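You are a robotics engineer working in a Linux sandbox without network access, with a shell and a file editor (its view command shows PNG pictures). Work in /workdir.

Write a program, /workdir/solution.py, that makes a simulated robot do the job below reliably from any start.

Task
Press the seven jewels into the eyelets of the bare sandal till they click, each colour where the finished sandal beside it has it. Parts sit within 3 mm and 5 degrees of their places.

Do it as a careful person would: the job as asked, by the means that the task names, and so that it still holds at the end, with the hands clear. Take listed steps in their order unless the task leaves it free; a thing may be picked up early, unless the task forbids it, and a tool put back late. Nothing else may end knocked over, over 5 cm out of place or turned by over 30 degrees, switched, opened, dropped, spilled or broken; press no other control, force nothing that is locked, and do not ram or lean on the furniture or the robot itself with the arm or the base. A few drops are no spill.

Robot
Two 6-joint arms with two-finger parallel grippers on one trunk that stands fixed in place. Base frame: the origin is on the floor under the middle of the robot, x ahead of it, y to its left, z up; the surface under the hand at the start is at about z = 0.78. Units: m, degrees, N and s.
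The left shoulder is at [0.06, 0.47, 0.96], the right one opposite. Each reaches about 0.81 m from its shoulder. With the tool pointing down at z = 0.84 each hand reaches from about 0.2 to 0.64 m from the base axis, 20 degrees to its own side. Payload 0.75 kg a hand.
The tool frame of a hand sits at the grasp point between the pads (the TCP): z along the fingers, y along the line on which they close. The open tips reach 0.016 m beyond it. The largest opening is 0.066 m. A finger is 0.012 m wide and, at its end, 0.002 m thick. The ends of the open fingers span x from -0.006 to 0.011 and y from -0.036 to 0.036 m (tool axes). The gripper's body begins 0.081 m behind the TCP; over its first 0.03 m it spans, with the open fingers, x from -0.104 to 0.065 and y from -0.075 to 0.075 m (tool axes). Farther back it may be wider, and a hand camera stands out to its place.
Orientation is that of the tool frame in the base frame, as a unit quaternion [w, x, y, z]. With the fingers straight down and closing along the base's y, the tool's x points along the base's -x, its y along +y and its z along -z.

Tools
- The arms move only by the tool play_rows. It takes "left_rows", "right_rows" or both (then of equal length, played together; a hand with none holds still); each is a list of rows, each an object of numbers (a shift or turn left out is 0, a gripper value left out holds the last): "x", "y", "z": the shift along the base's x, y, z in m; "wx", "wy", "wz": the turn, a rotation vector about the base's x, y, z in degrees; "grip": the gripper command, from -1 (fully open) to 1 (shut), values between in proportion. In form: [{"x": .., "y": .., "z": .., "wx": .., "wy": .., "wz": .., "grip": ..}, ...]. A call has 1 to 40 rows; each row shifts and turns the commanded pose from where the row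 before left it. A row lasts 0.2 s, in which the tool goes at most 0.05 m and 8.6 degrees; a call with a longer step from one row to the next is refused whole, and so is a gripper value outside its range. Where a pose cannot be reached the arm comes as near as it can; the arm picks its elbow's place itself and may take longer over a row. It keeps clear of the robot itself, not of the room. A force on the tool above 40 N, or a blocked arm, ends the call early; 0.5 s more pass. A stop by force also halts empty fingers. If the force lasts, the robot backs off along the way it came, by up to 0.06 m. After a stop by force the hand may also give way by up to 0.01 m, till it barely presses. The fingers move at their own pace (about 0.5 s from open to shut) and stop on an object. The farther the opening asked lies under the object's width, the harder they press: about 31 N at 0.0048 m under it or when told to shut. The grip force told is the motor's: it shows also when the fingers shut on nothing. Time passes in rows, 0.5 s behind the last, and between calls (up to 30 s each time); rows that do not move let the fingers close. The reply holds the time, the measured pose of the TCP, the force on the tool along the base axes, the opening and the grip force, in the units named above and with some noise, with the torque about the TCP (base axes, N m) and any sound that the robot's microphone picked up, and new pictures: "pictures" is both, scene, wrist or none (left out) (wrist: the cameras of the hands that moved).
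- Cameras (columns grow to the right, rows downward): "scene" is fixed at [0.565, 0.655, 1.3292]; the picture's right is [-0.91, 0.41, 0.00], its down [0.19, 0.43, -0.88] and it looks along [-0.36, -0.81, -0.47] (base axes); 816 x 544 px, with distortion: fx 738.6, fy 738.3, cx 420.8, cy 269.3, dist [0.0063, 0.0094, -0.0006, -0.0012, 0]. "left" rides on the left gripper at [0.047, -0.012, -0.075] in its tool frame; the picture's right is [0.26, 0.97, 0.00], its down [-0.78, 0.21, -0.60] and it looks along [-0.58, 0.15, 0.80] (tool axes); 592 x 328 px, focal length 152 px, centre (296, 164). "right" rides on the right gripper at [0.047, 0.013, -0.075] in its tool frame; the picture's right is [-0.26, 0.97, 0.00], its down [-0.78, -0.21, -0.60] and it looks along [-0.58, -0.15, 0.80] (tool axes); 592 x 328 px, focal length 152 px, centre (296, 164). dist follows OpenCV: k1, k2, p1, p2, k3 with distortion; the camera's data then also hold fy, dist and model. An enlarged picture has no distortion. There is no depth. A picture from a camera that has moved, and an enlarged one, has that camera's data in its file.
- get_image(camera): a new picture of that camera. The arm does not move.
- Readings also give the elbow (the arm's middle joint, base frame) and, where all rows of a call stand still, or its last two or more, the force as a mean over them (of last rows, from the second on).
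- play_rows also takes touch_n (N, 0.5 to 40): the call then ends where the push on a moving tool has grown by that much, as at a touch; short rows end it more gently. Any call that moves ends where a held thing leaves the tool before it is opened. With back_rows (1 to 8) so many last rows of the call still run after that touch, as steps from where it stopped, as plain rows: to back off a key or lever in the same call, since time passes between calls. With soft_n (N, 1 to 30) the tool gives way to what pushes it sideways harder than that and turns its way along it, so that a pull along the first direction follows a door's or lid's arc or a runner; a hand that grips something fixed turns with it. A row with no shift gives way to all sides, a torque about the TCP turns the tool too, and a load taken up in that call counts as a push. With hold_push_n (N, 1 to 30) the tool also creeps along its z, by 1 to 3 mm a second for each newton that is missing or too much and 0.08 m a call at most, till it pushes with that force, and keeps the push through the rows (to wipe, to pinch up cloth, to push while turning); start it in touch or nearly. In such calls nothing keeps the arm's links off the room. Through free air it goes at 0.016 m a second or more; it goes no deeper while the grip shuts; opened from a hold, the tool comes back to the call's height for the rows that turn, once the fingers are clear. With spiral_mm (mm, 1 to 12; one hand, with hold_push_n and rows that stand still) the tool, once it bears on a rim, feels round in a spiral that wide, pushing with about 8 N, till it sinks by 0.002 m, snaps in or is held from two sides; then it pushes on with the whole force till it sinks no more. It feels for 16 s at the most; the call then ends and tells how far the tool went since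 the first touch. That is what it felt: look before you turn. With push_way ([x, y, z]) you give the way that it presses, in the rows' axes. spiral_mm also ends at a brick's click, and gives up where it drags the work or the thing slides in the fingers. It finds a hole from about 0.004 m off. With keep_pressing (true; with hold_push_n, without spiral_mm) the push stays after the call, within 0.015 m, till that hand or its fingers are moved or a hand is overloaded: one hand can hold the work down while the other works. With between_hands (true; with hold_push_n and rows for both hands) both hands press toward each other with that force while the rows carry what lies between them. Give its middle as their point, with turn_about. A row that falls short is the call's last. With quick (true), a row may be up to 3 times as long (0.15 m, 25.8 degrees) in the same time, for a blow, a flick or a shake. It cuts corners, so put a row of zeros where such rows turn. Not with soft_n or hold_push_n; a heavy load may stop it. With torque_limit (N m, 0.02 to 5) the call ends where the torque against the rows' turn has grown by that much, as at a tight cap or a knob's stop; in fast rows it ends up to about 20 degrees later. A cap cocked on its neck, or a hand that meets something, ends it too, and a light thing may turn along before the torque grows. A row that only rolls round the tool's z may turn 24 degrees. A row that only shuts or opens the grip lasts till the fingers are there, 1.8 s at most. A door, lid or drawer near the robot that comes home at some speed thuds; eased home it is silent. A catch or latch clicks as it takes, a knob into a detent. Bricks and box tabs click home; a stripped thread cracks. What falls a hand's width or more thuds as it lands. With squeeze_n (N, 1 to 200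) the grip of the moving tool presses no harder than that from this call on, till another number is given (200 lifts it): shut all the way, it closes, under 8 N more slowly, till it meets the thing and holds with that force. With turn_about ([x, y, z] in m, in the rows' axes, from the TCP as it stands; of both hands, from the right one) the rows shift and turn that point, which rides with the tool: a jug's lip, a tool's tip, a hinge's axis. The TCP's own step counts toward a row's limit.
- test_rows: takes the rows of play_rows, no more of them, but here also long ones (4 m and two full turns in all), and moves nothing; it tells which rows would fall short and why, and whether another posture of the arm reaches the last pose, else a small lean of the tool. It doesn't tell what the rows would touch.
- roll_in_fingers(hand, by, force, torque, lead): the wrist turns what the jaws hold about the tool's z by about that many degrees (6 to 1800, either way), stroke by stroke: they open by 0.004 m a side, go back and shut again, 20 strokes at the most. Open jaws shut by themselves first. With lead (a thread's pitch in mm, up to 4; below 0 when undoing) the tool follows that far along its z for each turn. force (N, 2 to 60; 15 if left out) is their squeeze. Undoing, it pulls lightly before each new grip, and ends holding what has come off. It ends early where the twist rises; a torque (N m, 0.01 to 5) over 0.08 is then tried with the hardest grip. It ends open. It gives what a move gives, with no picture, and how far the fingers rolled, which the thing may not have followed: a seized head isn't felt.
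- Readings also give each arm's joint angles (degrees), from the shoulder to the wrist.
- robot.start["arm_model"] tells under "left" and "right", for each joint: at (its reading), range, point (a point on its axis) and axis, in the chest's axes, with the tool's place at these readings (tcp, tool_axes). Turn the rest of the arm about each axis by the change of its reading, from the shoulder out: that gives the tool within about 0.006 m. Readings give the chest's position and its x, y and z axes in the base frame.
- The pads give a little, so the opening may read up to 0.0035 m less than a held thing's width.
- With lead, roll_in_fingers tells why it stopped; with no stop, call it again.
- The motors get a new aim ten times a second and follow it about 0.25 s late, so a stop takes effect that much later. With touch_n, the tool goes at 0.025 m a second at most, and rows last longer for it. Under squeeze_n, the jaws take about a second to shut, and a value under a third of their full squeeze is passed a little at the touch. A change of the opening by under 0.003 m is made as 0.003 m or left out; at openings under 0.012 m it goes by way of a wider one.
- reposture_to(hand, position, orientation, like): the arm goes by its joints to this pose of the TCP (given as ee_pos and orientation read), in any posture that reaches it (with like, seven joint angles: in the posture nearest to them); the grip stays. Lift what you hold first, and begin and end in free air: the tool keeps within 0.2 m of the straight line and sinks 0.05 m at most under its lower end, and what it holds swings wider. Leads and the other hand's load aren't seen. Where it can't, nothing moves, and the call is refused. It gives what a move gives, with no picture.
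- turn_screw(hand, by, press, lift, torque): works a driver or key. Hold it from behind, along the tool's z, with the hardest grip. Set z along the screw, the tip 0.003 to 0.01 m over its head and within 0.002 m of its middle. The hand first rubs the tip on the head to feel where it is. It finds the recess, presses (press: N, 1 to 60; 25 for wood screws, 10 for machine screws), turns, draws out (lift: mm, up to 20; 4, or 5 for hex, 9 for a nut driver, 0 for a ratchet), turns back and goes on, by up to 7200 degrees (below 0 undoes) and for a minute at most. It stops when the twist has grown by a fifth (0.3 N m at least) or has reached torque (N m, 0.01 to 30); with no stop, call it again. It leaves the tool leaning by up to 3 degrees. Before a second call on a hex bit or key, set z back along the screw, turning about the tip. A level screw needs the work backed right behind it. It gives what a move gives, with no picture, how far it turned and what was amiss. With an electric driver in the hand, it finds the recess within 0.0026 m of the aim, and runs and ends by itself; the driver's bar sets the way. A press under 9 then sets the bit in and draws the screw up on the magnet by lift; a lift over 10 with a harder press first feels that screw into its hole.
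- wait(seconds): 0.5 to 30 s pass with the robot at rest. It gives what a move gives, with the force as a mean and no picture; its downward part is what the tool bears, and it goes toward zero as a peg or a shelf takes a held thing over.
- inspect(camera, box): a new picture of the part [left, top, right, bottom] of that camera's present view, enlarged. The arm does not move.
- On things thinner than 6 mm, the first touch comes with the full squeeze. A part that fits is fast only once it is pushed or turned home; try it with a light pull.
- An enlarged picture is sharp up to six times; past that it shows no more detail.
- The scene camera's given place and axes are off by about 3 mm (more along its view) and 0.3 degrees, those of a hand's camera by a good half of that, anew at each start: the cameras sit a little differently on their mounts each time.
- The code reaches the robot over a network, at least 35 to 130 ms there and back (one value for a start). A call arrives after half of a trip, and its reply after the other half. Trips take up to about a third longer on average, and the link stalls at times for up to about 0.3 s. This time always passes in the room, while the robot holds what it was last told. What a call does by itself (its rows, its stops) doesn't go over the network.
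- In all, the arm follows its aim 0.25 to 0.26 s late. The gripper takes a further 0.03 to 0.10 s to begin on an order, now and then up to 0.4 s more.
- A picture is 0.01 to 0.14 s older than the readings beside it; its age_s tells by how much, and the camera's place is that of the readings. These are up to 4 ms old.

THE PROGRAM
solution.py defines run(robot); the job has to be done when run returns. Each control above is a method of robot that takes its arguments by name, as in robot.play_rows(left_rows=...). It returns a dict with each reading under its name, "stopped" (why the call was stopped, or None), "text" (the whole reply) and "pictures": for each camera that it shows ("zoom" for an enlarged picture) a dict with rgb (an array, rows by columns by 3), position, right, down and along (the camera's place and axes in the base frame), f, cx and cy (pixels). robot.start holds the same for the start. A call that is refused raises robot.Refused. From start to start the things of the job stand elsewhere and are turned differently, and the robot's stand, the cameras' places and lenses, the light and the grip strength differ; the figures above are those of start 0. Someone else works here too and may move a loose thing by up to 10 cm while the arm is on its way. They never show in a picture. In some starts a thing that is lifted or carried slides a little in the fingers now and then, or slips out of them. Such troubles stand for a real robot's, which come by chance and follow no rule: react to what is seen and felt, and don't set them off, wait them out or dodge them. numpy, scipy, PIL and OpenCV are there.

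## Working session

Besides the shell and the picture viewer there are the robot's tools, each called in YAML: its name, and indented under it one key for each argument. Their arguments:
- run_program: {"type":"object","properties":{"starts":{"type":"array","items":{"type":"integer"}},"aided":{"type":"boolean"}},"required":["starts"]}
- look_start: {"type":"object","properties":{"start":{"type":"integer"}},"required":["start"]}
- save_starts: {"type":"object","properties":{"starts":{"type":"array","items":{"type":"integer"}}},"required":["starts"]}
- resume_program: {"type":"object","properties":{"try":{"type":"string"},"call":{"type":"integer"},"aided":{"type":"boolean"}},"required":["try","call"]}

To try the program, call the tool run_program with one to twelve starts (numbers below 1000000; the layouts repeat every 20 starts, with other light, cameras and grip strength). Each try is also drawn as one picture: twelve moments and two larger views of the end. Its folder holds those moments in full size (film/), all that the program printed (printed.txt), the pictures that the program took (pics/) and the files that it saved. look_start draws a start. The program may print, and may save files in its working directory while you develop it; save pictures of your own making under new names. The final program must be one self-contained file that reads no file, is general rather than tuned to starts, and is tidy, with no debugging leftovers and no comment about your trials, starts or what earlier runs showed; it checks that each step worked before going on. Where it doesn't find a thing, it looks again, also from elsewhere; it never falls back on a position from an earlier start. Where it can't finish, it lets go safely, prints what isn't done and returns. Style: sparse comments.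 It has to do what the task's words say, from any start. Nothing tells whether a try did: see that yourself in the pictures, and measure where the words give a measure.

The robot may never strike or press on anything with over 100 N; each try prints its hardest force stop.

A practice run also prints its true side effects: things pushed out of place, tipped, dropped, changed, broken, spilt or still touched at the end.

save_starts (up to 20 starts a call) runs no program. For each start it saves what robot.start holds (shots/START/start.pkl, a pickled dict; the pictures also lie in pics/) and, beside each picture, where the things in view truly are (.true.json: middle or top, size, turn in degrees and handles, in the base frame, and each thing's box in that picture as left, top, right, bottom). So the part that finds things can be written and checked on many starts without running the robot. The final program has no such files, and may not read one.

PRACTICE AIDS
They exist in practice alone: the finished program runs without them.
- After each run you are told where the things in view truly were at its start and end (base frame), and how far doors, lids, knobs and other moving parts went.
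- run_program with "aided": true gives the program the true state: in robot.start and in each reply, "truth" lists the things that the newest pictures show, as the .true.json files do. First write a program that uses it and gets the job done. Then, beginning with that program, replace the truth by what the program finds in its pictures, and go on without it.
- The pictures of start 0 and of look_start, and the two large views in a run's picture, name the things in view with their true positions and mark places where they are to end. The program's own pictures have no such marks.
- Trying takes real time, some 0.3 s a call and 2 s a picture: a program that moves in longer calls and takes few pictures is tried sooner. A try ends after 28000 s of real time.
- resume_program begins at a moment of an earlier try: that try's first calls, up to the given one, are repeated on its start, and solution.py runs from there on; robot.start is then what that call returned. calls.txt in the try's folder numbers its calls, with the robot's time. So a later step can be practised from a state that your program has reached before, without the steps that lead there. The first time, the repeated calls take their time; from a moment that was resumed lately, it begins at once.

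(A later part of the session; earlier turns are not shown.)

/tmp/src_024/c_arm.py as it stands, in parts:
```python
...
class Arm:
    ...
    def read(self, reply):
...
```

```bash
cd /workdir && cat src/f_hand.py src/g_plan.py
```

```text
# ---------------------------------------------------------------- hands

TIP = 15.5 * MM
PAD = 3.5 * MM
WAY_IN = np.array([0.15, 0, 1])
BODY = MM * np.array([(x, s * y, z) for s in (-1, 1) for x, y, z in
                      ((-104, 30, -81), (-104, 30, -120), (65, 35, -72), (-30, 75, -81), (30, 75, -81))])
PIN, CUP = "pin", "cup"
GRIP_WIDTH = {PIN: (2.6 * MM, 5.8 * MM), CUP: (11 * MM, 20 * MM)}
GOOD_FIT = 0.52


def finger_corners(opening, sign, back):
    """Corners of a finger's cross-section that far behind its tip, in the tool's frame."""
    inner, outer = sign * opening / 2, sign * (opening / 2 + 1.5 * MM + 0.415 * back)
    near, far = 9.6 * MM + 0.206 * back, -0.6 * MM - 0.116 * back
    return np.array([(far, inner, TIP - back), (near, inner, TIP - back), (near, outer, TIP - back), (far, outer, TIP - back)])


def finger_parts(opening, eye):
    parts = []
    for sign in (-1, 1):
        tip, root = finger_corners(opening, sign, 0), finger_corners(opening, sign, 0.022)
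        parts.append(joined([line(tip[2], root[2], 25), line(tip[0], tip[1], 14), line(tip[0], root[0], 20)]))
    return parts


@functools.lru_cache(maxsize=None)
def finger_points(opening):
    """Points that the fingertips pass on their way in, and points of the fingers higher up."""
    def section(back):
        corners = np.array([finger_corners(opening, sign, back) for sign in (-1, 1)])
        return np.vstack([*corners, *(corners + np.roll(corners, 1, axis=1)) / 2])

    return (np.vstack([section(0) - back * MM * WAY_IN for back in (0, 3, 6, 10, 16)]),
            np.vstack([section(back * MM) for back in (3, 6, 10, 15, 22, 32, 45)]))


class Grasp:
    """Where a jewel with this axis is to sit in the tool's frame, and the opening that leaves it so much play."""

    def __init__(self, part, axis, play, shift=(0, 0, 0)):
        R = frame_along(axis)
        if part == PIN:
            width, place = 5 * MM, np.array([4.5 * MM, 0, TIP - 5.2 * MM])
            place += axis * (3 * MM - cup_gap(Pose(R, place)))
        else:
            width = extent(axis[1]) + extent(-axis[1])
            place = np.array([PAD, width / 2 - extent(axis[1]), TIP - 1.5 * MM - 3 * MM * norm(axis[:2])])
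        self.part, self.local, self.opening = part, Pose(R, place + shift), round(width + play, 4)

    def tool(self, jewel, R, back=0.0):
        """The tool's pose nearest to the orientation R, that far short of the grasp."""
        R = turn_onto(R @ self.local.z, jewel.z) @ R
        return Pose(R, jewel.p - R @ (self.local.p + back * WAY_IN))

    def misfit(self, local, grounded):
        """Fingers that stand on the ground are as deep as they can be, so a little more depth is not missed."""
        miss = local.p - self.local.p
        miss[2] -= grounded * np.clip(miss[2], 0, 1.5 * MM)
        along, leeway = miss @ self.local.z, (1.8 if self.part == PIN else 1.3) * MM
        return max(abs(along) / leeway, norm(miss - along * self.local.z) / 2.2e-3, angle(local.z, self.local.z) / 8)


def cup_gap(local):
    """Distance from fingers that close round the pin to the underside of the cup."""
    corners = np.vstack([finger_corners(0, 1, back)[:2] for back in (0, 0.013)])
    return ((local.p - corners) @ local.z).min() - HALF_CUP


class Hand(Arm):
    """An arm with its fingers and its camera."""

    def __init__(self, robot, side, sounds):
        super().__init__(robot, side, sounds)
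        picture = robot.start["pictures"][side]
        self.given = self.pose.inv() * pose_of_picture(picture)
        self.mount = self.given
        self.wide = View(picture["rgb"], picture["f"], (picture["cx"], picture["cy"]), self.given)
        self.rest = Pose(DOWN, (0.33, np.copysign(0.33, self.chain.shoulder[1]), TABLE + 0.2))
        self.held = None

    def look(self, place, radius):
        """A picture that shows a ball of this radius round place as large as it can."""
        wide, local = self.wide, self.pose.inv()(place)
        R = frame_along(local - wide.pose.p)
        uv = wide.project(local + circle(0, radius, 12)[0] @ R.T)
        half = np.clip((np.ptp(uv, axis=0) / wide.size).max(), 1 / 6, 0.99) * wide.size / 2
        middle = np.clip((uv.min(0) + uv.max(0)) / 2, half, wide.size - half)
        reply = self.robot.inspect(camera=self.side, box=[int(round(b)) for b in np.r_[middle - half, middle + half]])
        self.hear(reply)
        picture = reply["pictures"]["zoom"]
        tool = self.plumbed(pose_of_picture(picture) * self.given.inv())
        view = View(picture["rgb"], picture["f"], (picture["cx"], picture["cy"]), tool * self.mount)
        view.tool = tool
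        for sign in (-1, 1):
            flare = 6 * MM * (sign * self.mount.p[1] > 0)
            view.hide(tool(np.vstack([finger_corners(self.width + MM, sign, 0),
                                      finger_corners(self.width + MM + flare, sign, 0.065)])))
        return view

    def plumb(self, view, thing):
        """Learns the hand's lean from a thing that stands level, and sets the view and the thing right."""
        R = turn_onto(thing.z, UP)
        self.lean += turn_of(R) @ self.plane(self.pose)
        fix = Pose(R, self.pose.p - R @ self.pose.p)
        self.pose, view.tool, view.pose = fix * self.pose, fix * view.tool, fix * view.pose
        return fix * thing

    def calibrate(self):
        """Finds where the camera sits relative to the open fingertips."""
        self.open_to(FULL_OPENING)
        for step in ((0, 0, 0), (0.06, 0, 0), (-0.03, 0, 0.05), (-0.08, 0, 0)):
            self.move(self.rest.shifted(step))
            view = self.look(self.pose([PAD, 0, TIP - 0.006]), 0.026)
            view.hidden[:] = 0
            spread = np.array([0.004] * 3 + [1e-4] * 3)
            fingers, fit = fit_parts(view, functools.partial(finger_parts, FULL_OPENING), view.tool, 0.005, spread)
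            if fit > 0.55:
                self.mount = fingers.inv() * view.pose
                return

    def open_to(self, opening):
        self.held = None
        self.play([], grip=1 - 2 * opening / FULL_OPENING, rest=2, squeeze_n=200)

    def holds(self, part):
        return self.held is not None and GRIP_WIDTH[part][0] < self.width < GRIP_WIDTH[part][1]

    def over(self, place, distance, slant=0.13):
        """The most upright pose from which the camera sees place ahead of the fingers."""
        local = np.array([self.given.p[0] - slant * (distance - self.given.p[2]), 0, distance])
        across = cross(place - self.chain.shoulder, UP)
        poses = [Pose(R, place - R @ local) for R in (about(across, tilt) @ DOWN for tilt in range(0, 60, 8))]
        costs = [0.4 * self.strain(pose) + angle(pose.z, -UP) for pose in poses]
        if min(costs) == np.inf:
            raise Failed(f"the {self.side} hand does not reach there")
        return poses[int(np.argmin(costs))]

    def see(self, place, within, axis=None, cone=35):
        """The jewel near place; looks a second time, more widely, before it gives up."""
        for within, axis in ((within, axis), (max(1.5 * within, 0.015), None)):
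            view = self.look(place, within + 0.014)
            jewel = find_jewel(view, place, within, axis, cone)
            if jewel and (jewel.score > GOOD_FIT or (within < 0.01 and jewel.fit > 0.7)):
                jewel.local = view.tool.inv() * jewel.pose
                return jewel
        raise Failed("the jewel is not where it was")

    def see_held(self):
        guess = self.pose * self.held
        jewel = self.see(guess.p, 0.006, guess.z)
        self.held = jewel.local
        return jewel

    def approach(self, jewel, grasp, R):
        """Comes within a short way of the grasp; the jewel's pose as it shows from there."""
        self.open_to(grasp.opening)
        self.move(grasp.tool(jewel, R, 0.04), 0.025)
        found = self.see(jewel.p, 0.018, jewel.z)
        end_on = abs(jewel.z @ unit(found.eye - jewel.p)) > 0.9
        return Pose(jewel.R, found.pose.p) if end_on else found.pose

    def take(self, jewel, grasp, R):
        """Closes in on the jewel, picture by picture, and grips it."""
        planned = jewel.z
        for back, within, pace, tries in ((0.02, 0.008, 0.008, 3), (0.007, 0.005, 0.004, 1)):
            for _ in range(tries):
                self.move(grasp.tool(jewel, R, back), pace)
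                found = self.see(jewel.p, within, jewel.z)
                jewel = found.pose
                if angle(jewel.z, planned) > 18:
                    raise Failed("the jewel lies otherwise than it seemed")
                if norm((found.local.p - grasp.local.p - back * WAY_IN)[:2]) < 1.3 * MM:
                    break
        for leeway in (1.0, 1.0, 1.1, 1.2, 1.3, 1.5):
            goal = grasp.tool(jewel, R)
            self.move(goal, pace=0.003)
            blocked = self.grounded or (goal.p - self.pose.p) @ goal.z > 4.5 * MM
            found = self.see(jewel.p, 0.005, jewel.z)
            jewel = found.pose
            if grasp.misfit(found.local, blocked) < leeway:
                break
            if blocked:
                raise Failed("something is in the fingers' way")
        else:
            raise Failed("the fingers do not get round the jewel")
        self.held = self.snug_up(found, grasp).local if grasp.part == PIN else found.local
        for squeeze in (6, 200):
            self.play([], grip=1, rest=4, squeeze_n=squeeze)
            if not self.holds(grasp.part):
                self.open_to(grasp.opening)
                raise Failed("the fingers did not close on the jewel")

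    def snug_up(self, found, grasp):
        """With the fingers nearly shut round the pin, moves them up to the cup, so that they get all of the pin."""
        self.play([], grip=1 - 2 * 8 * MM / FULL_OPENING, rest=3, squeeze_n=6)
        for _ in range(4):
            gap = cup_gap(found.local)
            if gap < 1.9 * MM:
                break
            miss = (found.local.p - grasp.local.p) * [1, 0, 1]
            miss += found.local.z * (gap - 0.9 * MM - miss @ found.local.z)
            step = self.pose.R @ miss
            step[2] = max(step[2], 0.0) if self.grounded else step[2]
            self.shift(step, pace=0.004)
            found = self.see(found.pose.p, 0.005, found.pose.z)
        return found


# ---------------------------------------------------------------- planning

# Between two hands at a wider angle than this, the grippers' bodies come too near the work.
WIDEST_PITCH = 126


def awkwardness(tool, jewel, straps):
    """Cost of a tool's pose at a jewel by its lean and by how near its body comes to things."""
    tilt, skew = angle(tool.z, -UP), abs(90 - angle(tool.R[:, 1], UP))
    body = tool(BODY)
    room = body[:, 2].min() - max(jewel.p[2], TABLE + 0.012)
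    for strap in straps:
        near = np.linalg.norm((body - strap.p)[:, :2], axis=1) < 0.1
        room = min([room, *(body[near, 2] - strap.p[2] - 0.02)])
    if tilt > 46 or skew > 32 or room < 0.012:
        return np.inf
    return 0.8 * tilt + skew + max(0.0, 0.035 - room) / MM


def cheapest(hand, options):
    """Of options (cost, tool pose, ...), the best once the arm's strain is counted in."""
    best = (np.inf,)
    for cost, tool, *more in sorted(options, key=lambda option: option[0]):
        if cost >= best[0]:
            break
        cost += hand.strain(tool)
        if cost < best[0]:
            best = (cost, tool, *more)
    return best


def tightness(tool, grasp, eye, blocks, room):
    """Cost of the fingers coming nearer to the blocks than room, in mm, and of blocks that hide the jewel."""
    sight = grasp.local.p + np.outer((0.012, 0.02, 0.03, 0.045), unit(eye - grasp.local.p))
    tips, higher, seen = (min([np.inf] + [block.clearance(tool(points)).min() for block in blocks]) / MM
                          for points in (*finger_points(grasp.opening), sight))
    touching = tips < 0.5 or higher < -1.5
    return 10 * max(0, room - tips) + 8 * max(0, room - 2 - higher) + 60 * touching + 5 * max(0, 3 - seen)


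def ways_to_grasp(jewel):
    """Part, cost and tool orientation. At pitch 0 the fingers come along the jewel's axis from the stone's side.

    Only a grasp from the side at the pin lets the other hand take the cup; the others serve to lay the jewel anew."""
    frame, tippy = frame_along(jewel.z, UP), 110 < angle(jewel.z, UP) < 165
    for spin in range(0, 360, 10):
        for pitch in range(88, 181, 7):
            cost = max(0.8 * (pitch - 102), 1.2 * (102 - pitch)) if pitch < WIDEST_PITCH else 1.5 * pitch - 100
            yield PIN, cost + 70 * tippy, frame @ about(UP, spin) @ about(LEFT, pitch - 180)
        for pitch in range(-138, 139, 6):
            cost = 70 + 3 * max(0, abs(abs(pitch) - 90) - 42) + 5 * (pitch < 0)
            yield CUP, cost, frame @ about(UP, spin) @ about(LEFT, pitch - 180)
        for tilt in (-15, 0, 15):
            R = about(UP, spin) @ about(LEFT, tilt) @ DOWN
            skew = np.arcsin(min(abs(jewel.z @ R[:, 1]), 1))
            if skew > 0.25:
                yield CUP, 90 + 20 * np.sin(2 * skew), R


def variants(part):
    """Cost, play and shift in mm, for the plain grasp and for those in tight places."""
    if part == PIN:
        return [(0, 10, 0 * LEFT), (4, 6, 0 * LEFT), (8, 6, 1.5 * LEFT), (8, 6, -1.5 * LEFT)]
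    return [(0, 8, 0 * AHEAD)] + [(5 + 2 * abs(x), 5.5, x * AHEAD) for x in (0, 3, -3)]


def plan_grasp(hand, jewel, parts, blocks, straps, tried):
    """Cost, tool pose and grasp; after each miss the fingers get more room and come another way."""
    options = []
    blocks = [block for block in blocks if block.beside(jewel.p) < 0.06]
    for part, cost, R in ways_to_grasp(jewel):
        if part not in parts or R[2, 2] > -0.68 or abs(R[2, 1]) > 0.54:
            continue
        cost += sum(25 * (part == used) * (1 + (angle(R[:, 0], x) < 40)) for used, x in tried)
        for extra, play, shift in variants(part):
            plain = Grasp(part, jewel.z @ R, play * MM, shift * MM)
            tips = plain.tool(jewel, R)(finger_points(plain.opening)[0])
            lift = max(0.0, lowest(jewel) + 0.8 * MM - tips[:, 2].min())
            grasp = Grasp(part, jewel.z @ R, play * MM, shift * MM - lift * R[2])
            tool = grasp.tool(jewel, R)
            tight = tightness(tool, grasp, hand.mount.p, blocks, 3.5 + 1.5 * min(len(tried), 3))
            if lift < 3.5 * MM:
                options.append((cost + extra + tight + 4 * lift / MM + awkwardness(tool, jewel, straps), tool, grasp))
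            if tight == 0:
                break
    return cheapest(hand, options)


def plan_laying(hand, spot, straps):
    """Cost and tool pose for laying the held jewel on its side, as flat as the hand's body allows."""
    across = LEFT if abs(hand.held.z[1]) < 0.25 else cross(hand.held.z, UP)
    held = Pose(frame_along(hand.held.z, across) @ about(UP, 90), hand.held.p)
    outward = unit((spot - hand.chain.shoulder) * [1, 1, 0])
    options = []
    for yaw, tilt, spin in itertools.product(range(0, 360, 20), range(0, 181, 5), (0, 180)):
        jewel = Pose(about(UP, yaw) @ about(LEFT, tilt) @ about(UP, spin), spot)
        tool = jewel * held.inv()
        if tool.z[2] < -0.68:
            options.append((awkwardness(tool, jewel, straps) + 2 * abs(tilt - 90) + 4 * max(0, 78 - tilt) - 25 * tool.z @ outward, tool))
    return cheapest(hand, options)


def free_spot(views, hands, straps):
    """A place for a jewel with nothing round it, well on the table and within the hands' reach."""
    pixel, size = 2.5 * MM, (72, 240)
    corner = np.array([straps[0].p[0] - 0.04, -0.45])
    x, y = corner[:, None, None] + pixel * (np.mgrid[:size[1], :size[0]][::-1] + 0.5)
    costs = []
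    for view in views:
        rgb, hidden = view.plan(TABLE + 0.006, corner, pixel / 2, (2 * size[0], 2 * size[1]))
        edges = np.where(hidden, 1, np.max(edge_sectors(rgb, hidden), axis=0)).astype(np.float32)
        edges = cv2.resize(edges ** 2, size, interpolation=cv2.INTER_AREA)
        costs.append(cv2.GaussianBlur(edges, (0, 0), 0.022 / pixel))
    cost = np.min(costs, axis=0) + 1.5 * np.maximum(0, straps[0].p[0] + 0.04 - x)
    for hand in hands:
        far = np.hypot(x - hand.chain.shoulder[0], y - hand.chain.shoulder[1])
        cost += 0.3 * np.maximum(0, far - 0.48) + 3 * np.maximum(0, far - 0.62)
    for strap in straps:
        cost += np.hypot(x - strap.p[0], y - strap.p[1]) < 0.15
    best = np.unravel_index(cost.argmin(), cost.shape)
    return np.array([x[best], y[best], TABLE + 0.008])


def chroma(tone):
    light = np.log(np.asarray(tone) + 15)
    return light - light.mean()
```

```bash
cd /workdir && cat src/h_job.py src/z_run.py
```

```text
# ---------------------------------------------------------------- the job

PATIENCE, MOST_PRESSINGS = 40, 2
LOOKS_FARTHER = 0.015
ASTRIDE = Pose(DOWN, (PAD + MM, 0, TIP + TOP - 0.6 * MM))


class Job:
    """The right hand lifts a jewel by its pin; the left takes it over by the cup and presses it in."""

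    def __init__(self, robot):
        self.robot = robot
        self.sounds = []
        self.left, self.right = Hand(robot, "left", self.sounds), Hand(robot, "right", self.sounds)
        self.strap = self.sample = self.board = self.tones = None
        self.filled, self.clicked = list(NONE_SET), list(NONE_SET)
        self.pressings, self.miscoloured = [0] * len(EYELETS), []
        self.fast = self.fumbles = 0
        self.reviewed, self.in_doubt = False, False
        self.views, self.misses = [], []

    @property
    def straps(self):
        return [self.strap, self.sample]

    # ------------------------------------------------------------ sandals

    def strap_view(self, strap, radius):
        view = self.left.look(strap.p, radius)
        if self.left.held is not None:
            cup = np.vstack([circle((0, 0, z), 8 * MM, 12)[0] for z in (-HALF_CUP, TOP)])
            view.plain = copy.copy(view)
            view.hidden = view.hidden.copy()
            view.hide((view.tool * self.left.held)(cup))
        return view

    def seek_strap(self, filled, near):
        """Looks from one place after another for a strap that has just these places filled."""
        hand = self.left
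        height = 0.24 if hand.held is None else 0.13
        steps = [(0, 0), (0.09, 0), (0, -0.12), (0, 0.12), (-0.07, 0), (0.09, -0.12), (0.09, 0.12), (0, 0.24), (0, -0.24)]
        for step in steps:
            place = np.r_[near[:2] + step, TABLE + STRAP_HEIGHT]
            with contextlib.suppress(Failed):
                hand.travel(hand.over(place, height))
                wide = hand.look(place, 0.13)
                for guess in strap_guesses(wide, place, 0.2):
                    strap = self.confirm_strap(wide, guess, filled)
                    if strap:
                        return strap
        raise NotFound("a sandal is not to be found")

    def confirm_strap(self, wide, guess, filled):
        toe = toe_ahead(wide, guess)
        if abs(toe) < 0.2:
            return None
        guess = guess * Pose(about(UP, 180 * (toe < 0)))
        view = self.strap_view(guess, 0.06)
        strap, fit = fit_strap(view, guess, filled, 0.012, 0.07)
        if fit < 0.52 or not view.sees(view.project(strap(EYELETS))).all() or angle(strap.z, UP) > 14:
            return None
        if self.tones is not None and norm((strap.p - self.sample.p)[:2]) < 0.05:
            return None
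        unlike = sum(bare == full for bare, full in zip(bare_eyelets(view, strap), filled))
        return self.left.plumb(view, strap) if unlike <= 1 else None

    def study_sandals(self):
        self.strap = self.seek_strap(NONE_SET, np.array([0.4, 0.17]))
        self.sample = self.seek_strap(ALL_SET, self.strap.p + 0.08 * AHEAD)
        self.tones = stone_tones(self.left.look(self.sample.p, 0.05), self.sample)
        self.board = level(self.sample) * SAMPLE_ON_BOARD.inv()
        self.left.travel(self.left.rest)

    def track_strap(self, within):
        """Measures the strap anew, and with it the jewel in the hand."""
        hand = self.left
        view = self.strap_view(self.strap, 0.04 + within / 2)
        strap, fit = fit_strap(view, self.strap, self.filled, within, 0.05 if within > 0.01 else 0.025)
        if within < 0.01:
            fit = support(view, lambda eye: joined(strap_parts(self.filled, eye)), strap, least=0.08)
        if fit < 0.5 or angle(strap.z, UP) > 14:
            return False
        if hand.held is not None:
            # An eyelet behind the jewel would falsify its distance, so that is kept.
            jewel = Jewel(view.plain, view.tool * hand.held, 0.0002, 0.01, (1.0, 0.6, 0.4, 0.4))
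            if jewel.fit > 0.4:
                hand.held = view.tool.inv() * jewel.pose
        self.strap = hand.plumb(view, strap) if within > 0.01 and fit > 0.7 else strap
        return True

    # ------------------------------------------------------------ loose jewels

    def seek_jewels(self):
        """Yields the loose jewels in sight, for one place to look from after another."""
        rack = self.board(RACK.pose.p)[:2]
        places = [np.array([x, y]) for x in (0.34, 0.48, 0.6) for y in np.arange(-0.5, 0.55, 0.17)]
        places.sort(key=lambda place: norm(place - rack))
        self.views = []
        for place in [rack + (0, -0.02), rack + (0.08, -0.05), rack + (0.03, 0.06)] + places:
            place = np.r_[place, TABLE + 0.015]
            hand, other = (self.right, self.left) if place[1] < 0.06 else (self.left, self.right)
            try:
                self.withdraw(other)
                hand.open_to(FULL_OPENING)
                hand.travel(hand.over(place, 0.25))
            except Failed:
                continue
            view = hand.look(place, 0.11)
            self.views.append(view)
            board, fit = fit_board(view, level(self.board), 0.11, 10, 0.05)
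            if fit > 0.62:
                self.board = hand.plumb(view, board) if fit > 0.85 else board
            jewels = []
            for spot in jewel_spots(view, place, 0.22, 12):
                if all(norm(spot[:2] - jewel.p[:2]) > 0.017 for jewel in jewels):
                    jewel = find_jewel(view, spot, 0.012)
                    if jewel and jewel.score > 0.48 and view.sees(view.project(jewel.pose.p), 6) and self.is_loose(jewel):
                        jewels.append(Pose(settled(jewel.pose).R, view.on_level(view.project(jewel.pose.p), TABLE + 0.018)))
            yield view, jewels

    def is_loose(self, jewel):
        """Tells loose jewels from set ones and from eyelets, which look like jewels seen end-on."""
        sight = jewel.pose.p - jewel.eye
        above = jewel.eye + sight * (TABLE + STRAP_HEIGHT - jewel.eye[2]) / sight[2]
        on_strap, on_sample = (norm((above - strap.p)[:2]) < 0.062 for strap in self.straps)
        on_strap |= norm(sight) < 0.2 and jewel.pose.p[2] > TABLE + STRAP_HEIGHT - 0.012
        toppled = max(abs(jewel.pose.z[2]), abs(jewel.pose.z @ unit(sight))) < 0.7 and jewel.score > 0.68
        return not on_sample and (toppled or not on_strap)

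    def sandals(self):
        """The sandals' frames as the right hand finds them, by way of the board."""
        sample = self.board * SAMPLE_ON_BOARD
        if norm(sample.p - self.sample.p) > 0.04:
            return [level(strap) for strap in self.straps]
        return [sample * level(self.sample).inv() * level(self.strap), sample]

    def plan(self, hand, jewel, eye, neighbours):
        blocks = [block.placed(self.board) for block in (TABLE_TOP, BOARD, RACK)]
        blocks += [block.placed(strap) for block in SANDAL for strap in self.sandals()]
        blocks = blocks_round(jewel, eye, blocks)
        blocks += [Block(Pose(p=jewel.p + d + 0.008 * UP), (0.011, 0.011), 0.011) for d in neighbours]
        tried = [(part, x) for place, part, x in self.misses if norm((place - jewel.p)[:2]) < 0.025]
        return plan_grasp(hand, jewel, (PIN, CUP) if hand is self.right else (CUP,), blocks, self.straps, tried)

    def fetch(self):
        """Takes up the easiest jewel; first those close to the sandal, as a knock on it loosens the set ones."""
        for view, jewels in self.seek_jewels():
            choices = []
            for jewel in jewels:
                neighbours = [other.p - jewel.p for other in jewels if 0 < norm(other.p - jewel.p) < 0.06]
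                failures = sum(norm((place - jewel.p)[:2]) < 0.025 for place, _, _ in self.misses)
                urgent = failures < 3 and min(block.placed(self.sandals()[0]).beside(jewel.p) for block in SANDAL) < 0.035
                for hand in (self.right, self.left):
                    cost = self.plan(hand, jewel, view.pose.p, neighbours)[0] + 40 * failures + 60 * (hand is self.left)
                    cost -= 300 * urgent
                    if cost < np.inf and failures < 6:
                        choices.append((cost, hand, jewel, neighbours))
                        if cost < 130:
                            break
            if choices:
                return self.pick(*min(choices, key=lambda choice: choice[0])[1:])
        self.in_doubt = True
        del self.misses[::2]
        raise NotFound("no more jewels are to be found")

    def pick(self, hand, jewel, neighbours):
        self.withdraw(self.left if hand is self.right else self.right)
        self.misses.append([jewel.p, None, UP])
        hand.open_to(FULL_OPENING)
        hand.travel(hand.over(jewel.p, 0.11, 0.36))
        found = hand.see(jewel.p, 0.028)
        jewel = settled(found.pose)
        if not self.is_loose(found):
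            raise Failed("that is no loose jewel")
        board, fit = fit_board(hand.look(jewel.p, 0.1), level(self.board), 0.015, 2, 0.01)
        if fit > 0.62:
            self.board = board
        for leeway in (13, 18, 25):
            cost, *plan = self.plan(hand, jewel, found.eye, neighbours)
            if cost == np.inf:
                raise Failed("the jewel is out of reach")
            tool, grasp = plan
            self.misses[-1][1:] = grasp.part, tool.R[:, 0]
            hand.move(grasp.tool(jewel, tool.R, 0.09))
            near = hand.approach(jewel, grasp, tool.R)
            if angle(settled(near).z, jewel.z) < leeway:
                break
            jewel, self.misses[-1][1] = Pose(settled(near).R, jewel.p), None
            hand.shift(-0.05 * hand.pose.z)
        else:
            raise Failed("it is not clear how the jewel lies")
        hand.take(near, grasp, tool.R)
        hand.shift(0.012 * UP, pace=0.006)
        hand.shift(0.015 * UP)
        if not hand.holds(grasp.part):
            raise Failed("the jewel slipped out")
        self.misses.pop()
        self.fumbles = 0

    def lay(self, hand):
        """Lays the held jewel on its side where the right hand can take it by the pin."""
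        with contextlib.suppress(Failed):
            hand.see_held()
        spot = free_spot(self.views, {hand, self.right}, self.straps)
        cost, *plan = plan_laying(hand, spot, self.straps)
        if cost == np.inf:
            raise Failed("there is no way to lay the jewel down")
        self.withdraw(self.left if hand is self.right else self.right)
        hand.travel(plan[0].shifted(0.035 * UP))
        hand.touch_down(plan[0])
        hand.open_to(0.024)
        hand.play([], rest=3)
        hand.shift(0.02 * UP - 0.02 * hand.pose.z, pace=0.012)

    def hand_over(self):
        giver, taker = self.right, self.left
        self.fumbles += 1
        held = giver.see_held().local
        lean = angle(held.z, -UP) / 2
        if not 35 < lean < WIDEST_PITCH / 2:
            return self.lay(giver)
        drop = 0.075 * np.sin(np.radians(lean)) - 0.094 * np.cos(np.radians(lean))
        place = np.array([np.clip(self.strap.p[0] + 0.05, 0.36, 0.48), np.clip(self.strap.p[1] - 0.16, -0.04, 0.03),
                          TABLE + 0.13 + max(drop, 0.0)])
        R = about(AHEAD, lean) @ about(UP, -90) @ DOWN
        R = turn_onto(R @ held.z, about(AHEAD, -lean) @ UP) @ R
        self.withdraw(taker)
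        giver.travel(Pose(R, place - R @ held.p))
        jewel, R = giver.see_held().pose, about(AHEAD, -lean) @ DOWN
        if angle(jewel.z, -R[:, 2]) > 12:
            raise Failed("the jewel has turned in the fingers")
        grasp = Grasp(CUP, -UP, 12 * MM)
        taker.open_to(FULL_OPENING)
        taker.move(grasp.tool(jewel, R, 0.085).shifted(0.03 * R[:, 0]))
        jewel = Pose(jewel.R, taker.see(jewel.p, 0.035, jewel.z).pose.p)
        taker.take(taker.approach(jewel, grasp, R), grasp, R)
        giver.open_to(0.016)
        giver.shift(-0.05 * giver.pose.z, pace=0.02)
        self.withdraw(giver)

    # ------------------------------------------------------------ setting

    def eyelets_like(self, tone):
        """The places where the sample has a stone of this tone, the likest first."""
        gaps = np.array([norm(chroma(tone) - chroma(other)) for other in self.tones])
        return [k for k in np.argsort(gaps) if norm(chroma(self.tones[k]) - chroma(self.tones[gaps.argmin()])) < 0.25]

    def above(self, k, local, height):
        """Tool pose that holds the local pose that high over its seat, the fingers closing along the sandal."""
        R = self.strap.R @ DOWN
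        R = R if R[0, 0] < 0 else R @ about(UP, 180)
        R = turn_onto(R @ local.z, self.strap.z) @ R
        return Pose(R, self.strap(EYELETS[k] + SEAT + height * UP) - R @ local.p)

    def offset(self, k):
        return self.strap.inv()(self.left.pose((self.left.held or ASTRIDE).p)) - EYELETS[k] - SEAT

    def come_over(self, k, local, height=0.06):
        hand = self.left
        self.withdraw(self.right)
        hand.travel(self.above(k, local, height))
        if not self.track_strap(0.025):
            self.strap = self.seek_strap(self.filled, self.strap.p)
            hand.travel(self.above(k, local, height))
            if not self.track_strap(0.025):
                raise Failed("the sandal is not where it was")

    def close_in(self, k, height, within):
        self.left.move(self.above(k, self.left.held or ASTRIDE, height), pace=0.015 if height > 0.012 else 0.005)
        if not self.track_strap(within):
            raise Failed("the sandal is not where it was")

    def line_up(self, k, height):
        """Hovers that high till it is right over the seat, then comes down on it."""
        for leeway in np.arange(0.6, 1.5, 0.1):
            self.close_in(k, height, 0.005)
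            if norm(self.offset(k)[:2]) < leeway * MM:
                break
        self.close_in(k, 0.0, 0.008)
        offset = self.offset(k)
        if offset[2] > 4.8 * MM or norm(offset[:2]) > 2.5 * MM:
            raise Failed("the hand came down beside the eyelet")

    def set_jewel(self):
        hand = self.left
        jewel = hand.see_held()
        free = [] if jewel.tone is None else [k for k in self.eyelets_like(jewel.tone) if not self.filled[k]]
        if not free or angle(hand.held.z, -UP) > 20:
            self.in_doubt = not free
            return self.lay(hand)
        k = free[0]
        self.come_over(k, hand.held)
        hand.see_held()
        hand.held = hand.held.shifted(LOOKS_FARTHER * (hand.mount.p - hand.held.p))
        self.close_in(k, PIN_LENGTH + 0.018, 0.008)
        self.reviewed, self.in_doubt = False, True
        self.line_up(k, PIN_LENGTH + 0.004)
        self.press(k, (5, 9, 12, 15))
        hand.open_to(0.025)
        self.filled[k], self.pressings[k] = True, 0
        self.lift_off(k)

    def press(self, k, forces):
        self.left.press(forces)
        self.clicked[k] = "snap" in self.sounds

    def lift_off(self, k):
        self.left.shift(0.03 * self.strap.z, pace=0.015)
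        self.in_doubt = not self.clicked[k]

    def count_clicks(self):
        """A pop does not tell which jewel came loose, so all are suspect till as many have clicked again."""
        self.fast = max(0, self.fast + self.sounds.count("snap") - self.sounds.count("pop"))
        if "pop" in self.sounds:
            self.reviewed, self.in_doubt = False, True
        self.sounds.clear()
        if self.fast < sum(self.clicked):
            self.clicked, self.pressings = list(NONE_SET), [0] * len(EYELETS)
        elif self.fast == sum(self.filled) and not self.in_doubt:
            self.clicked = list(self.filled)

    def press_with_tips(self, k):
        """Presses with the fingertips astride the stone's top, where they cannot slip off."""
        hand = self.left
        self.pressings[k] += 1
        self.reviewed, self.in_doubt = False, True
        hand.open_to(0.01)
        self.come_over(k, ASTRIDE, 0.045)
        self.close_in(k, 0.015, 0.008)
        self.line_up(k, 0.006)
        self.press(k, range(5, 10 + 8 * self.pressings[k], 4))
        self.lift_off(k)

    def pull_out(self, k):
        hand = self.left
        grasp = Grasp(CUP, -UP, 9 * MM)
        self.reviewed, self.in_doubt = False, True
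        hand.open_to(FULL_OPENING)
        self.come_over(k, grasp.local)
        jewel, R = hand.see(self.strap(EYELETS[k] + SEAT), 0.006, self.strap.z).pose, hand.pose.R
        hand.take(hand.approach(jewel, grasp, R), grasp, R)
        self.filled[k] = self.clicked[k] = False
        self.miscoloured = []
        hand.shift(0.02 * self.strap.z, pace=0.004)

    def review(self):
        """Looks which eyelets hold a jewel, and whether each stands upright and has the sample's colour."""
        hand = self.left
        hand.open_to(FULL_OPENING)
        self.come_over(0, Pose(DOWN, (0.03, 0, TIP)), 0.07)
        view = hand.look(self.strap.p, 0.05)
        for k, bare in enumerate(bare_eyelets(view, self.strap)):
            jewel = Jewel(view, self.strap * Pose(p=EYELETS[k] + SEAT), 0.002, 0.15)
            self.filled[k] = not bare and jewel.fit > 0.45 and angle(jewel.pose.z, self.strap.z) < 25
            self.clicked[k] = self.clicked[k] and self.filled[k]
        tones = stone_tones(view, self.strap)
        self.miscoloured = [k for k, tone in enumerate(tones) if self.filled[k] and k not in self.eyelets_like(tone)]
        if self.fast > sum(self.filled):
            self.fast = sum(self.clicked)
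        self.reviewed, self.in_doubt = True, False

    # ------------------------------------------------------------ course of the work

    def withdraw(self, hand):
        if norm(hand.pose.p - hand.rest.p) > 0.03:
            hand.travel(hand.rest)

    def back_off(self):
        """After a step that did not work: the hands go back the way they came, keeping what they hold."""
        for hand in (self.left, self.right):
            with contextlib.suppress(Failed, self.robot.Refused):
                if not (hand.holds(PIN) or hand.holds(CUP)):
                    hand.held = None
                if norm(hand.pose.p - hand.rest.p) > 0.03 and (hand.held is None or hand.pose.p[2] < TABLE + 0.1):
                    hand.shift(-0.04 * hand.pose.z, pace=0.015)

    def step(self):
        unfastened = [k for k in np.argsort(self.pressings, kind="stable") if self.filled[k] and not self.clicked[k]]
        for hand in (self.left, self.right):
            if not (hand.holds(PIN) or hand.holds(CUP)):
                hand.held = None
        if self.tones is None:
            self.study_sandals()
        elif self.left.holds(CUP):
            self.set_jewel()
        elif self.right.holds(PIN) and self.fumbles < 3:
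            self.hand_over()
        elif self.right.held is not None:
            self.lay(self.right)
        elif self.in_doubt or (all(self.clicked) and not self.reviewed):
            self.review()
        elif self.miscoloured:
            self.pull_out(self.miscoloured[0])
        elif not unfastened:
            self.fetch()
        elif self.pressings[unfastened[0]] < MOST_PRESSINGS:
            self.press_with_tips(unfastened[0])
        else:
            self.pull_out(unfastened[0])

    def work(self):
        for hand in (self.left, self.right):
            with contextlib.suppress(Failed):
                hand.calibrate()
        patience, best, trouble = PATIENCE, 0, "the steps do not lead on"
        while patience > 0 and not (all(self.clicked) and self.reviewed and not self.miscoloured):
            patience -= 1
            try:
                self.step()
            except (Failed, self.robot.Refused) as failure:
                trouble = failure
                patience -= 10 if isinstance(failure, NotFound) else 1
                self.back_off()
            self.count_clicks()
            if sum(self.clicked) > best:
                patience, best = PATIENCE, sum(self.clicked)
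        self.finish(trouble)

    def finish(self, trouble):
        for hand in (self.left, self.right):
            with contextlib.suppress(Failed, self.robot.Refused):
                if hand.holds(PIN) or hand.holds(CUP):
                    self.lay(hand)
            with contextlib.suppress(Failed, self.robot.Refused):
                self.withdraw(hand)
        open_places = [name for k, name in enumerate(PLACES) if not self.clicked[k] or k in self.miscoloured]
        if open_places:
            print(f"Not done: no jewel of the right colour has clicked in at {', '.join(open_places)}; {trouble}.")
        elif not self.reviewed:
            print(f"All seven jewels have clicked in, but the last look at them is not done; {trouble}.")
        else:
            print("All seven jewels have clicked in and match the sample.")


def run(robot):
    Job(robot).work()
```

```bash
cd /workdir && python3 - <<'E'
import ast,glob,re,collections
s=''.join(open(f).read() for f in sorted(glob.glob('src/*.py')))
t=ast.parse(s)
defs=[]
for n in ast.walk(t):
    if isinstance(n,(ast.FunctionDef,ast.ClassDef)): defs.append(n.name)
for n in t.body:
    if isinstance(n,ast.Assign):
        for x in ast.walk(n.targets[0]):
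            if isinstance(x,ast.Name): defs.append(x.id)
    if isinstance(n,(ast.Import,ast.ImportFrom)):
        defs+= [a.asname or a.name for a in n.names]
use=collections.Counter()
for n in ast.walk(t):
    if isinstance(n,ast.Name) and isinstance(n.ctx,ast.Load): use[n.id]+=1
    if isinstance(n,ast.Attribute) and isinstance(n.ctx,ast.Load): use[n.attr]+=1
print('unused',[d for d in defs if use[d]==0])
st={n.attr for n in ast.walk(t) if isinstance(n,ast.Attribute) and isinstance(n.ctx,ast.Store)}
print('attrs never read',[a for a in st if use[a]==0])
for f in ast.walk(t):
    if isinstance(f,ast.FunctionDef):
        loads={n.id for n in ast.walk(f) if isinstance(n,ast.Name) and isinstance(n.ctx,ast.Load)}
        stores={n.id for n in ast.walk(f) if isinstance(n,ast.Name) and isinstance(n.ctx,ast.Store)}|{a.arg for a in f.args.args}
        u=stores-loads-{'_','self'}
        if u: print(f.name,u)
for i,l in enumerate(s.split('\n'),1):
    if len(l)>120: print(i,len(l),l.strip()[:70])
E
grep -c "left the tool\|thud" runs/024_*/log.txt
```

```text
unused ['__call__', '__mul__']
attrs never read ['raw']
ratio_tones {'light'}
fit_outline {'uv'}
finger_parts {'eye'}
285 124 maps.append(sum(edges[s][v:v + 2 * reach + 1, u:u + 2 * reach + 1] for
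662 122 """The jewel near place that fits best. Seen end-on or poorly, its lea
698 130 PLACES = ("the middle", "the middle right", "the middle left", "the to
899 127 return np.array([(far, inner, TIP - back), (near, inner, TIP - back), 
1191 137 options.append((awkwardness(tool, jewel, straps) + 2 * abs(tilt - 90) 
1261 122 steps = [(0, 0), (0.09, 0), (0, -0.12), (0, 0.12), (-0.07, 0), (0.09, 
1337 122 if jewel and jewel.score > 0.48 and view.sees(view.project(jewel.pose.
1338 124 jewels.append(Pose(settled(jewel.pose).R, view.on_level(view.project(j
1372 122 urgent = failures < 3 and min(block.placed(self.sandals()[0]).beside(j
runs/024_start20/log.txt:0
runs/024_start22/log.txt:0
runs/024_start23/log.txt:0
runs/024_start25/log.txt:4
runs/024_start28/log.txt:0
runs/024_start29/log.txt:0
runs/024_start32/log.txt:0
runs/024_start38/log.txt:0
runs/024_start39/log.txt:0
runs/024_start41/log.txt:0
runs/024_start44/log.txt:0
runs/024_start56/log.txt:0
```

```bash
cd /workdir && grep -n "stopped\|left the tool\|thud" runs/024_*/log.txt | cut -c1-260 | head -30; for d in runs/024_*; do echo $d $(tail -1 $d/calls.txt | cut -c1-80); done
```

```text
runs/024_start25/log.txt:364: 379  564.4   !! play_rows {'stopped': 'stopped in row 6 (right hand): the held thing left the tool; the commanded pose is now the measured one'}
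runs/024_start25/log.txt:365: 379  564.4 FAILED the right arm was stopped (stopped in row 6 (right hand): the held thing left the tool; the commanded pose is now the measured one)
runs/024_start25/log.txt:708: 671 1007.9   !! play_rows {'stopped': 'stopped in row 3 (left hand): the held thing left the tool; the commanded pose is now the measured one'}
runs/024_start25/log.txt:709: 671 1007.9 FAILED the left arm was stopped (stopped in row 3 (left hand): the held thing left the tool; the commanded pose is now the measured one)
runs/024_start20 742 1119.5 s play_rows
runs/024_start22 744 1127.7 s play_rows
runs/024_start23 664 991.1 s play_rows
runs/024_start25 834 1242.3 s play_rows
runs/024_start28 773 1111.8 s play_rows
runs/024_start29 630 898.0 s play_rows
runs/024_start32 590 899.4 s play_rows
runs/024_start38 621 918.5 s play_rows
runs/024_start39 735 1127.6 s play_rows
runs/024_start41 763 1147.4 s play_rows
runs/024_start44 619 943.4 s play_rows
runs/024_start56 995 1546.8 s play_rows
```

```bash
cd /workdir && sed -n 345,385p runs/024_start25/log.txt | cut -c1-200; echo ......; sed -n 670,740p runs/024_start25/log.txt | cut -c1-200
```

```text
 356  529.0     spot [ 384.8 -136.6  795. ] -0.07 tilt 145
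 356  529.0     spot [302.8 -91.6 795. ] -0.24 tilt 140
 356  529.0 PICK right
 359  536.6   n139 jewel s0.82 fit0.84 at [ 351.2 -279.1  781.4] tilt 91 local [-30.6  -3.1 131.1] [ 0.41 -0.91  0.02] tone [150.  47.  43.]
 360  536.6   n140 board s0.27 [407.7  48.5 779.6] [ 0.2   0.34 -3.54]
 360  536.6   plan cost 9 tight 0 walls []
 361  540.6  take right pin 102 skew 0 open 15 tilt 11 want [17.5  0.  13.1] q [ 38.  27. 109.  -6.  54. -24.]
 364  543.9   n141 jewel s0.87 fit0.89 at [ 344.4 -277.   784.5] tilt 90 local [24.1  6.  50.3] [0.98 0.04 0.18] tone [149.  53.  46.]
 366  546.2   n142 jewel s0.84 fit0.86 at [ 344.7 -277.4  785.3] tilt 90 local [21.  -1.2 31.5] [0.98 0.01 0.2 ] tone [155.  50.  45.]
 368  548.6   n143 jewel s0.84 fit0.85 at [ 345.2 -277.1  785.7] tilt 89 local [19.1 -0.7 20.3] [ 0.98 -0.    0.2 ] tone [147.  43.  39.]
 370  550.9   n144 jewel s0.84 fit0.87 at [ 345.7 -277.1  785.5] tilt 91 local [18.5 -1.1 14.6] [ 0.98 -0.    0.22] tone [142.  41.  36.]
 370  550.9   misfit 0.53 blocked
 371  552.8   gap 4.2
 373  554.4   n145 jewel s0.85 fit0.87 at [ 346.1 -276.9  785.3] tilt 91 local [15.9  0.1 14.4] [0.97 0.02 0.23] tone [150.  43.  39.]
 373  554.4   gap 1.6
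 374  556.5    right grip 1 {'squeeze_n': 6} w 4.2 F [ 8.11  5.91 -0.85] [ 354.2 -261.1  796.3]
 375  557.9    right grip 1 {'squeeze_n': 200} w 4.2 F [ 7.39  5.2  -0.18] [ 353.9 -261.3  796.3]
 377  561.5 HAND_OVER
 378  561.5   n146 jewel s0.82 fit0.83 at [ 343.3 -280.1  812.2] tilt 89 local [16.5 -0.6 13.4] [ 0.98 -0.01  0.2 ] tone [175.  51.  50.]
 379  564.4   !! play_rows {'stopped': 'stopped in row 6 (right hand): the held thing left the tool; the commanded pose is now the measured one'}
 379  564.4 FAILED the right arm was stopped (stopped in row 6 (right hand): the held thing left the tool; the commanded pose is now the measured one)
 379  564.4 BACK_OFF
 380  566.4 FETCH
 383  571.3   n147 board s0.97 [384.4  49.2 794.1] [-0.14  0.03 -0.5 ]
 383  571.3   lean right [-5.97  1.48  0.  ]
 383  571.3   n148 survey [ 363.6 -134.7  795. ]
 383  571.3     spot [ 358.1 -241.2  795. ] 0.77 tilt 52
 383  571.3   n149 jewel s0.94 fit0.95 at [ 269.2 -104.4  785.4] tilt 86 local [101.8  36.1 255.9] [ 0.72  0.69 -0.09] tone [118. 164. 108.]
 383  571.3     spot [ 343.1 -137.2  795. ] -0.02 tilt 143
 383  571.3     spot [385.1 -93.2 795. ] 0.62 tilt 20
 383  571.3     spot [ 426.1 -115.2  795. ] 0.17 tilt 0
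 383  571.3     spot [ 302.1 -136.2  795. ] -0.01 tilt 137
 383  571.3     spot [303.1 -91.2 795. ] -0.1 tilt 84
 383  571.3     spot [ 385.1 -137.2  795. ] -0.06 tilt 147
 383  571.3     spot [344.1 -92.2 795. ] -0.2 tilt 143
 383  571.3 PICK right
 386  579.0   n150 jewel s0.77 fit0.78 at [ 365.1 -242.3  788.7] tilt 52 local [-28.8  -0.3 122.9] [ 0.45 -0.64 -0.62] tone [163.  62.  60.]
 387  579.0   n151 board s0.42 [404.8  48.3 790.5] [-0.55  0.21 -3.52]
 387  579.0   plan cost 72 tight 0 walls []
 388  582.9  take right cup 54 skew 0 open 24 tilt 2 want [ 3.5  0.  11.6] q [ 37.  24. 110.  -1.  48. -17.]
 391  586.0   n152 jewel s0.81 fit0.81 at [ 365.5 -241.2  789.1] tilt 48 local [ 7.6 -0.8 50.5] [ 0.77  0.01 -0.64] tone [179.  77.  76.]
......
 652  982.6   bare xxxoxxx
 652  982.6    seat fit 0.74 tilt 1 [ 0.2  0.  -2.6]
 652  982.6    seat fit 0.87 tilt 6 [-0.7 -0.4  5.1]
 652  982.6    seat fit 0.94 tilt 0 [ 0.4 -0.4  3.9]
 652  982.6    seat fit 0.31 tilt 8 [-0.1 -0.1 -0.1]
 652  982.6    seat fit 0.81 tilt 5 [ 0.1  1.  -1.5]
 652  982.6    seat fit 0.79 tilt 5 [ 0.3 -0.   0.8]
 652  982.6    seat fit 0.94 tilt 1 [-0.   0.4  2.4]
 652  982.6   tones [[201, 43, 57], [232, 226, 212], [231, 225, 211], [118, 90, 54], [101, 180, 123], [53, 91, 192], [94, 118, 199]]
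 652  982.6   eyelet [0] [0.39 0.96 0.96 1.36 1.38 1.35 1.36]
 652  982.6   eyelet [1, 2] [0.59 0.   0.01 0.43 0.44 0.55 0.55]
 652  982.6   eyelet [1, 2] [0.59 0.   0.01 0.43 0.44 0.55 0.55]
 652  982.6   eyelet [3, 4] [0.95 0.39 0.39 0.04 0.05 0.59 0.59]
 652  982.6   eyelet [6, 5] [1.35 0.86 0.86 0.82 0.82 0.31 0.31]
 652  982.6   eyelet [6, 5] [1.04 0.55 0.55 0.62 0.62 0.   0.  ]
 652  982.6   filled xxxoxxx
 652  982.6 PRESS_WITH_TIPS
 655  986.5   n239 strap s0.88 [321.3 173.4 852.5] [ 0.95 -1.22  0.56] xxxoxxx
 655  986.5   lean left [1.01 0.28 0.  ]
 657  988.9   n240 strap s0.80 [320.2 172.5 851.7] [0.05 0.26 0.68] xxxoxxx
 657  988.9   support 0.90
 657  988.9   offset h15 [-0.5  1.2 14.8] F [ 1.3 -0.2  5. ] held None
 659  991.0   n241 strap s0.61 [320.4 172.8 851.5] [-0.12  0.3   0.7 ] xxxoxxx
 659  991.0   support 0.89
 659  991.0   offset h6 [-1.   1.2  4.8] F [-3.4  4.2  2.4] held None
 661  992.9   n242 strap s0.61 [320.4 172.5 851.4] [0.07 0.47 0.79] xxxoxxx
 661  992.9   support 0.91
 661  992.9   offset h6 [-1.2 -0.6  5.1] F [ 0.3 -0.6 -3.2] held None
 663  994.8   n243 strap s0.66 [320.4 172.5 851.5] [0.16 0.41 0.81] xxxoxxx
 663  994.8   support 0.91
 663  994.8   offset h6 [-0.1 -0.2  5.4] F [ 0.1  0.  -4.4] held None
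 665  996.9   n244 strap s0.65 [320.6 172.6 851.6] [0.06 0.5  0.73] xxxoxxx
 665  996.9   support 0.91
 665  996.9   offset h0 [ 0.7 -0.8  1.2] F [-1.6  2.6  2.7] held None
 666  998.9    left grip None {} w 10.7 F [ 0.67 -0.25  9.36] [298.  171.8 877.8]
 667 1000.8    left grip None {} w 11.2 F [-0.28 -0.04 18.82] [298.2 172.1 877.2]
 668 1002.6    left grip None {} w 11.5 F [ 1.91 -2.17 28.15] [298.3 172.1 877. ]
 669 1004.4    left grip None {} w 11.9 F [ 2.7  -2.7  35.32] [298.2 172.2 876.6]
 671 1007.9   !! play_rows {'stopped': 'stopped in row 3 (left hand): the held thing left the tool; the commanded pose is now the measured one'}
 671 1007.9 FAILED the left arm was stopped (stopped in row 3 (left hand): the held thing left the tool; the commanded pose is now the measured one)
 671 1007.9 BACK_OFF
 672 1009.9 REVIEW
 675 1013.6   n245 strap s0.86 [319.4 171.7 852.6] [-0.97  1.01  0.58] xxxoxxx
 675 1013.6   lean left [2.41 0.28 0.  ]
 676 1013.6   bare xxxoxxx
 676 1013.6    seat fit 0.73 tilt 6 [ 0.3 -0.3 -2.3]
 676 1013.6    seat fit 0.90 tilt 6 [-0.8 -0.4  5.3]
 676 1013.6    seat fit 0.93 tilt 1 [ 0.3 -0.4  4.1]
 676 1013.6    seat fit 0.50 tilt 10 [ 0.8  1.8 -0.8]
 676 1013.6    seat fit 0.80 tilt 4 [-0.   0.9 -1.1]
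 676 1013.6    seat fit 0.83 tilt 6 [0.1 0.  0.8]
 676 1013.6    seat fit 0.94 tilt 2 [-0.1  0.4  2.9]
 676 1013.6   tones [[225, 54, 65], [254, 251, 236], [254, 250, 235], [126, 97, 62], [112, 200, 137], [59, 102, 213], [106, 133, 222]]
 676 1013.6   eyelet [0] [0.35 0.92 0.92 1.33 1.34 1.33 1.33]
 676 1013.6   eyelet [1, 2] [0.6  0.02 0.02 0.42 0.43 0.54 0.54]
 676 1013.6   eyelet [1, 2] [0.59 0.01 0.01 0.42 0.43 0.54 0.55]
 676 1013.6   eyelet [3, 4] [0.95 0.39 0.39 0.04 0.05 0.59 0.59]
 676 1013.6   eyelet [6, 5] [1.36 0.86 0.87 0.82 0.82 0.32 0.32]
 676 1013.6   eyelet [6, 5] [1.04 0.55 0.55 0.61 0.61 0.01 0.01]
 676 1013.6   filled xxxoxxx
 676 1013.6 PRESS_WITH_TIPS
 679 1017.6   n246 strap s0.85 [321.5 173.2 852.1] [ 0.99 -1.69  0.96] xxxoxxx
 679 1017.6   lean left [0.5 0.7 0. ]
 681 1020.0   n247 strap s0.79 [320.1 172.3 851.5] [0.15 0.88 0.84] xxxoxxx
 681 1020.0   support 0.79
 681 1020.0   offset h15 [-1.9  0.3 14.2] F [ 1.6 -1.2  3.4] held None
 683 1022.1   n248 strap s0.80 [320.2 172.1 851.5] [0.11 1.05 0.84] xxxoxxx
 683 1022.1   support 0.80
 683 1022.1   offset h6 [-0.8  1.1  5.9] F [-1.8  1.7  3.8] held None
 685 1023.9   n249 strap s0.82 [320.6 172.3 851.5] [0.23 1.36 0.87] xxxoxxx
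 685 1023.9   support 0.82
```

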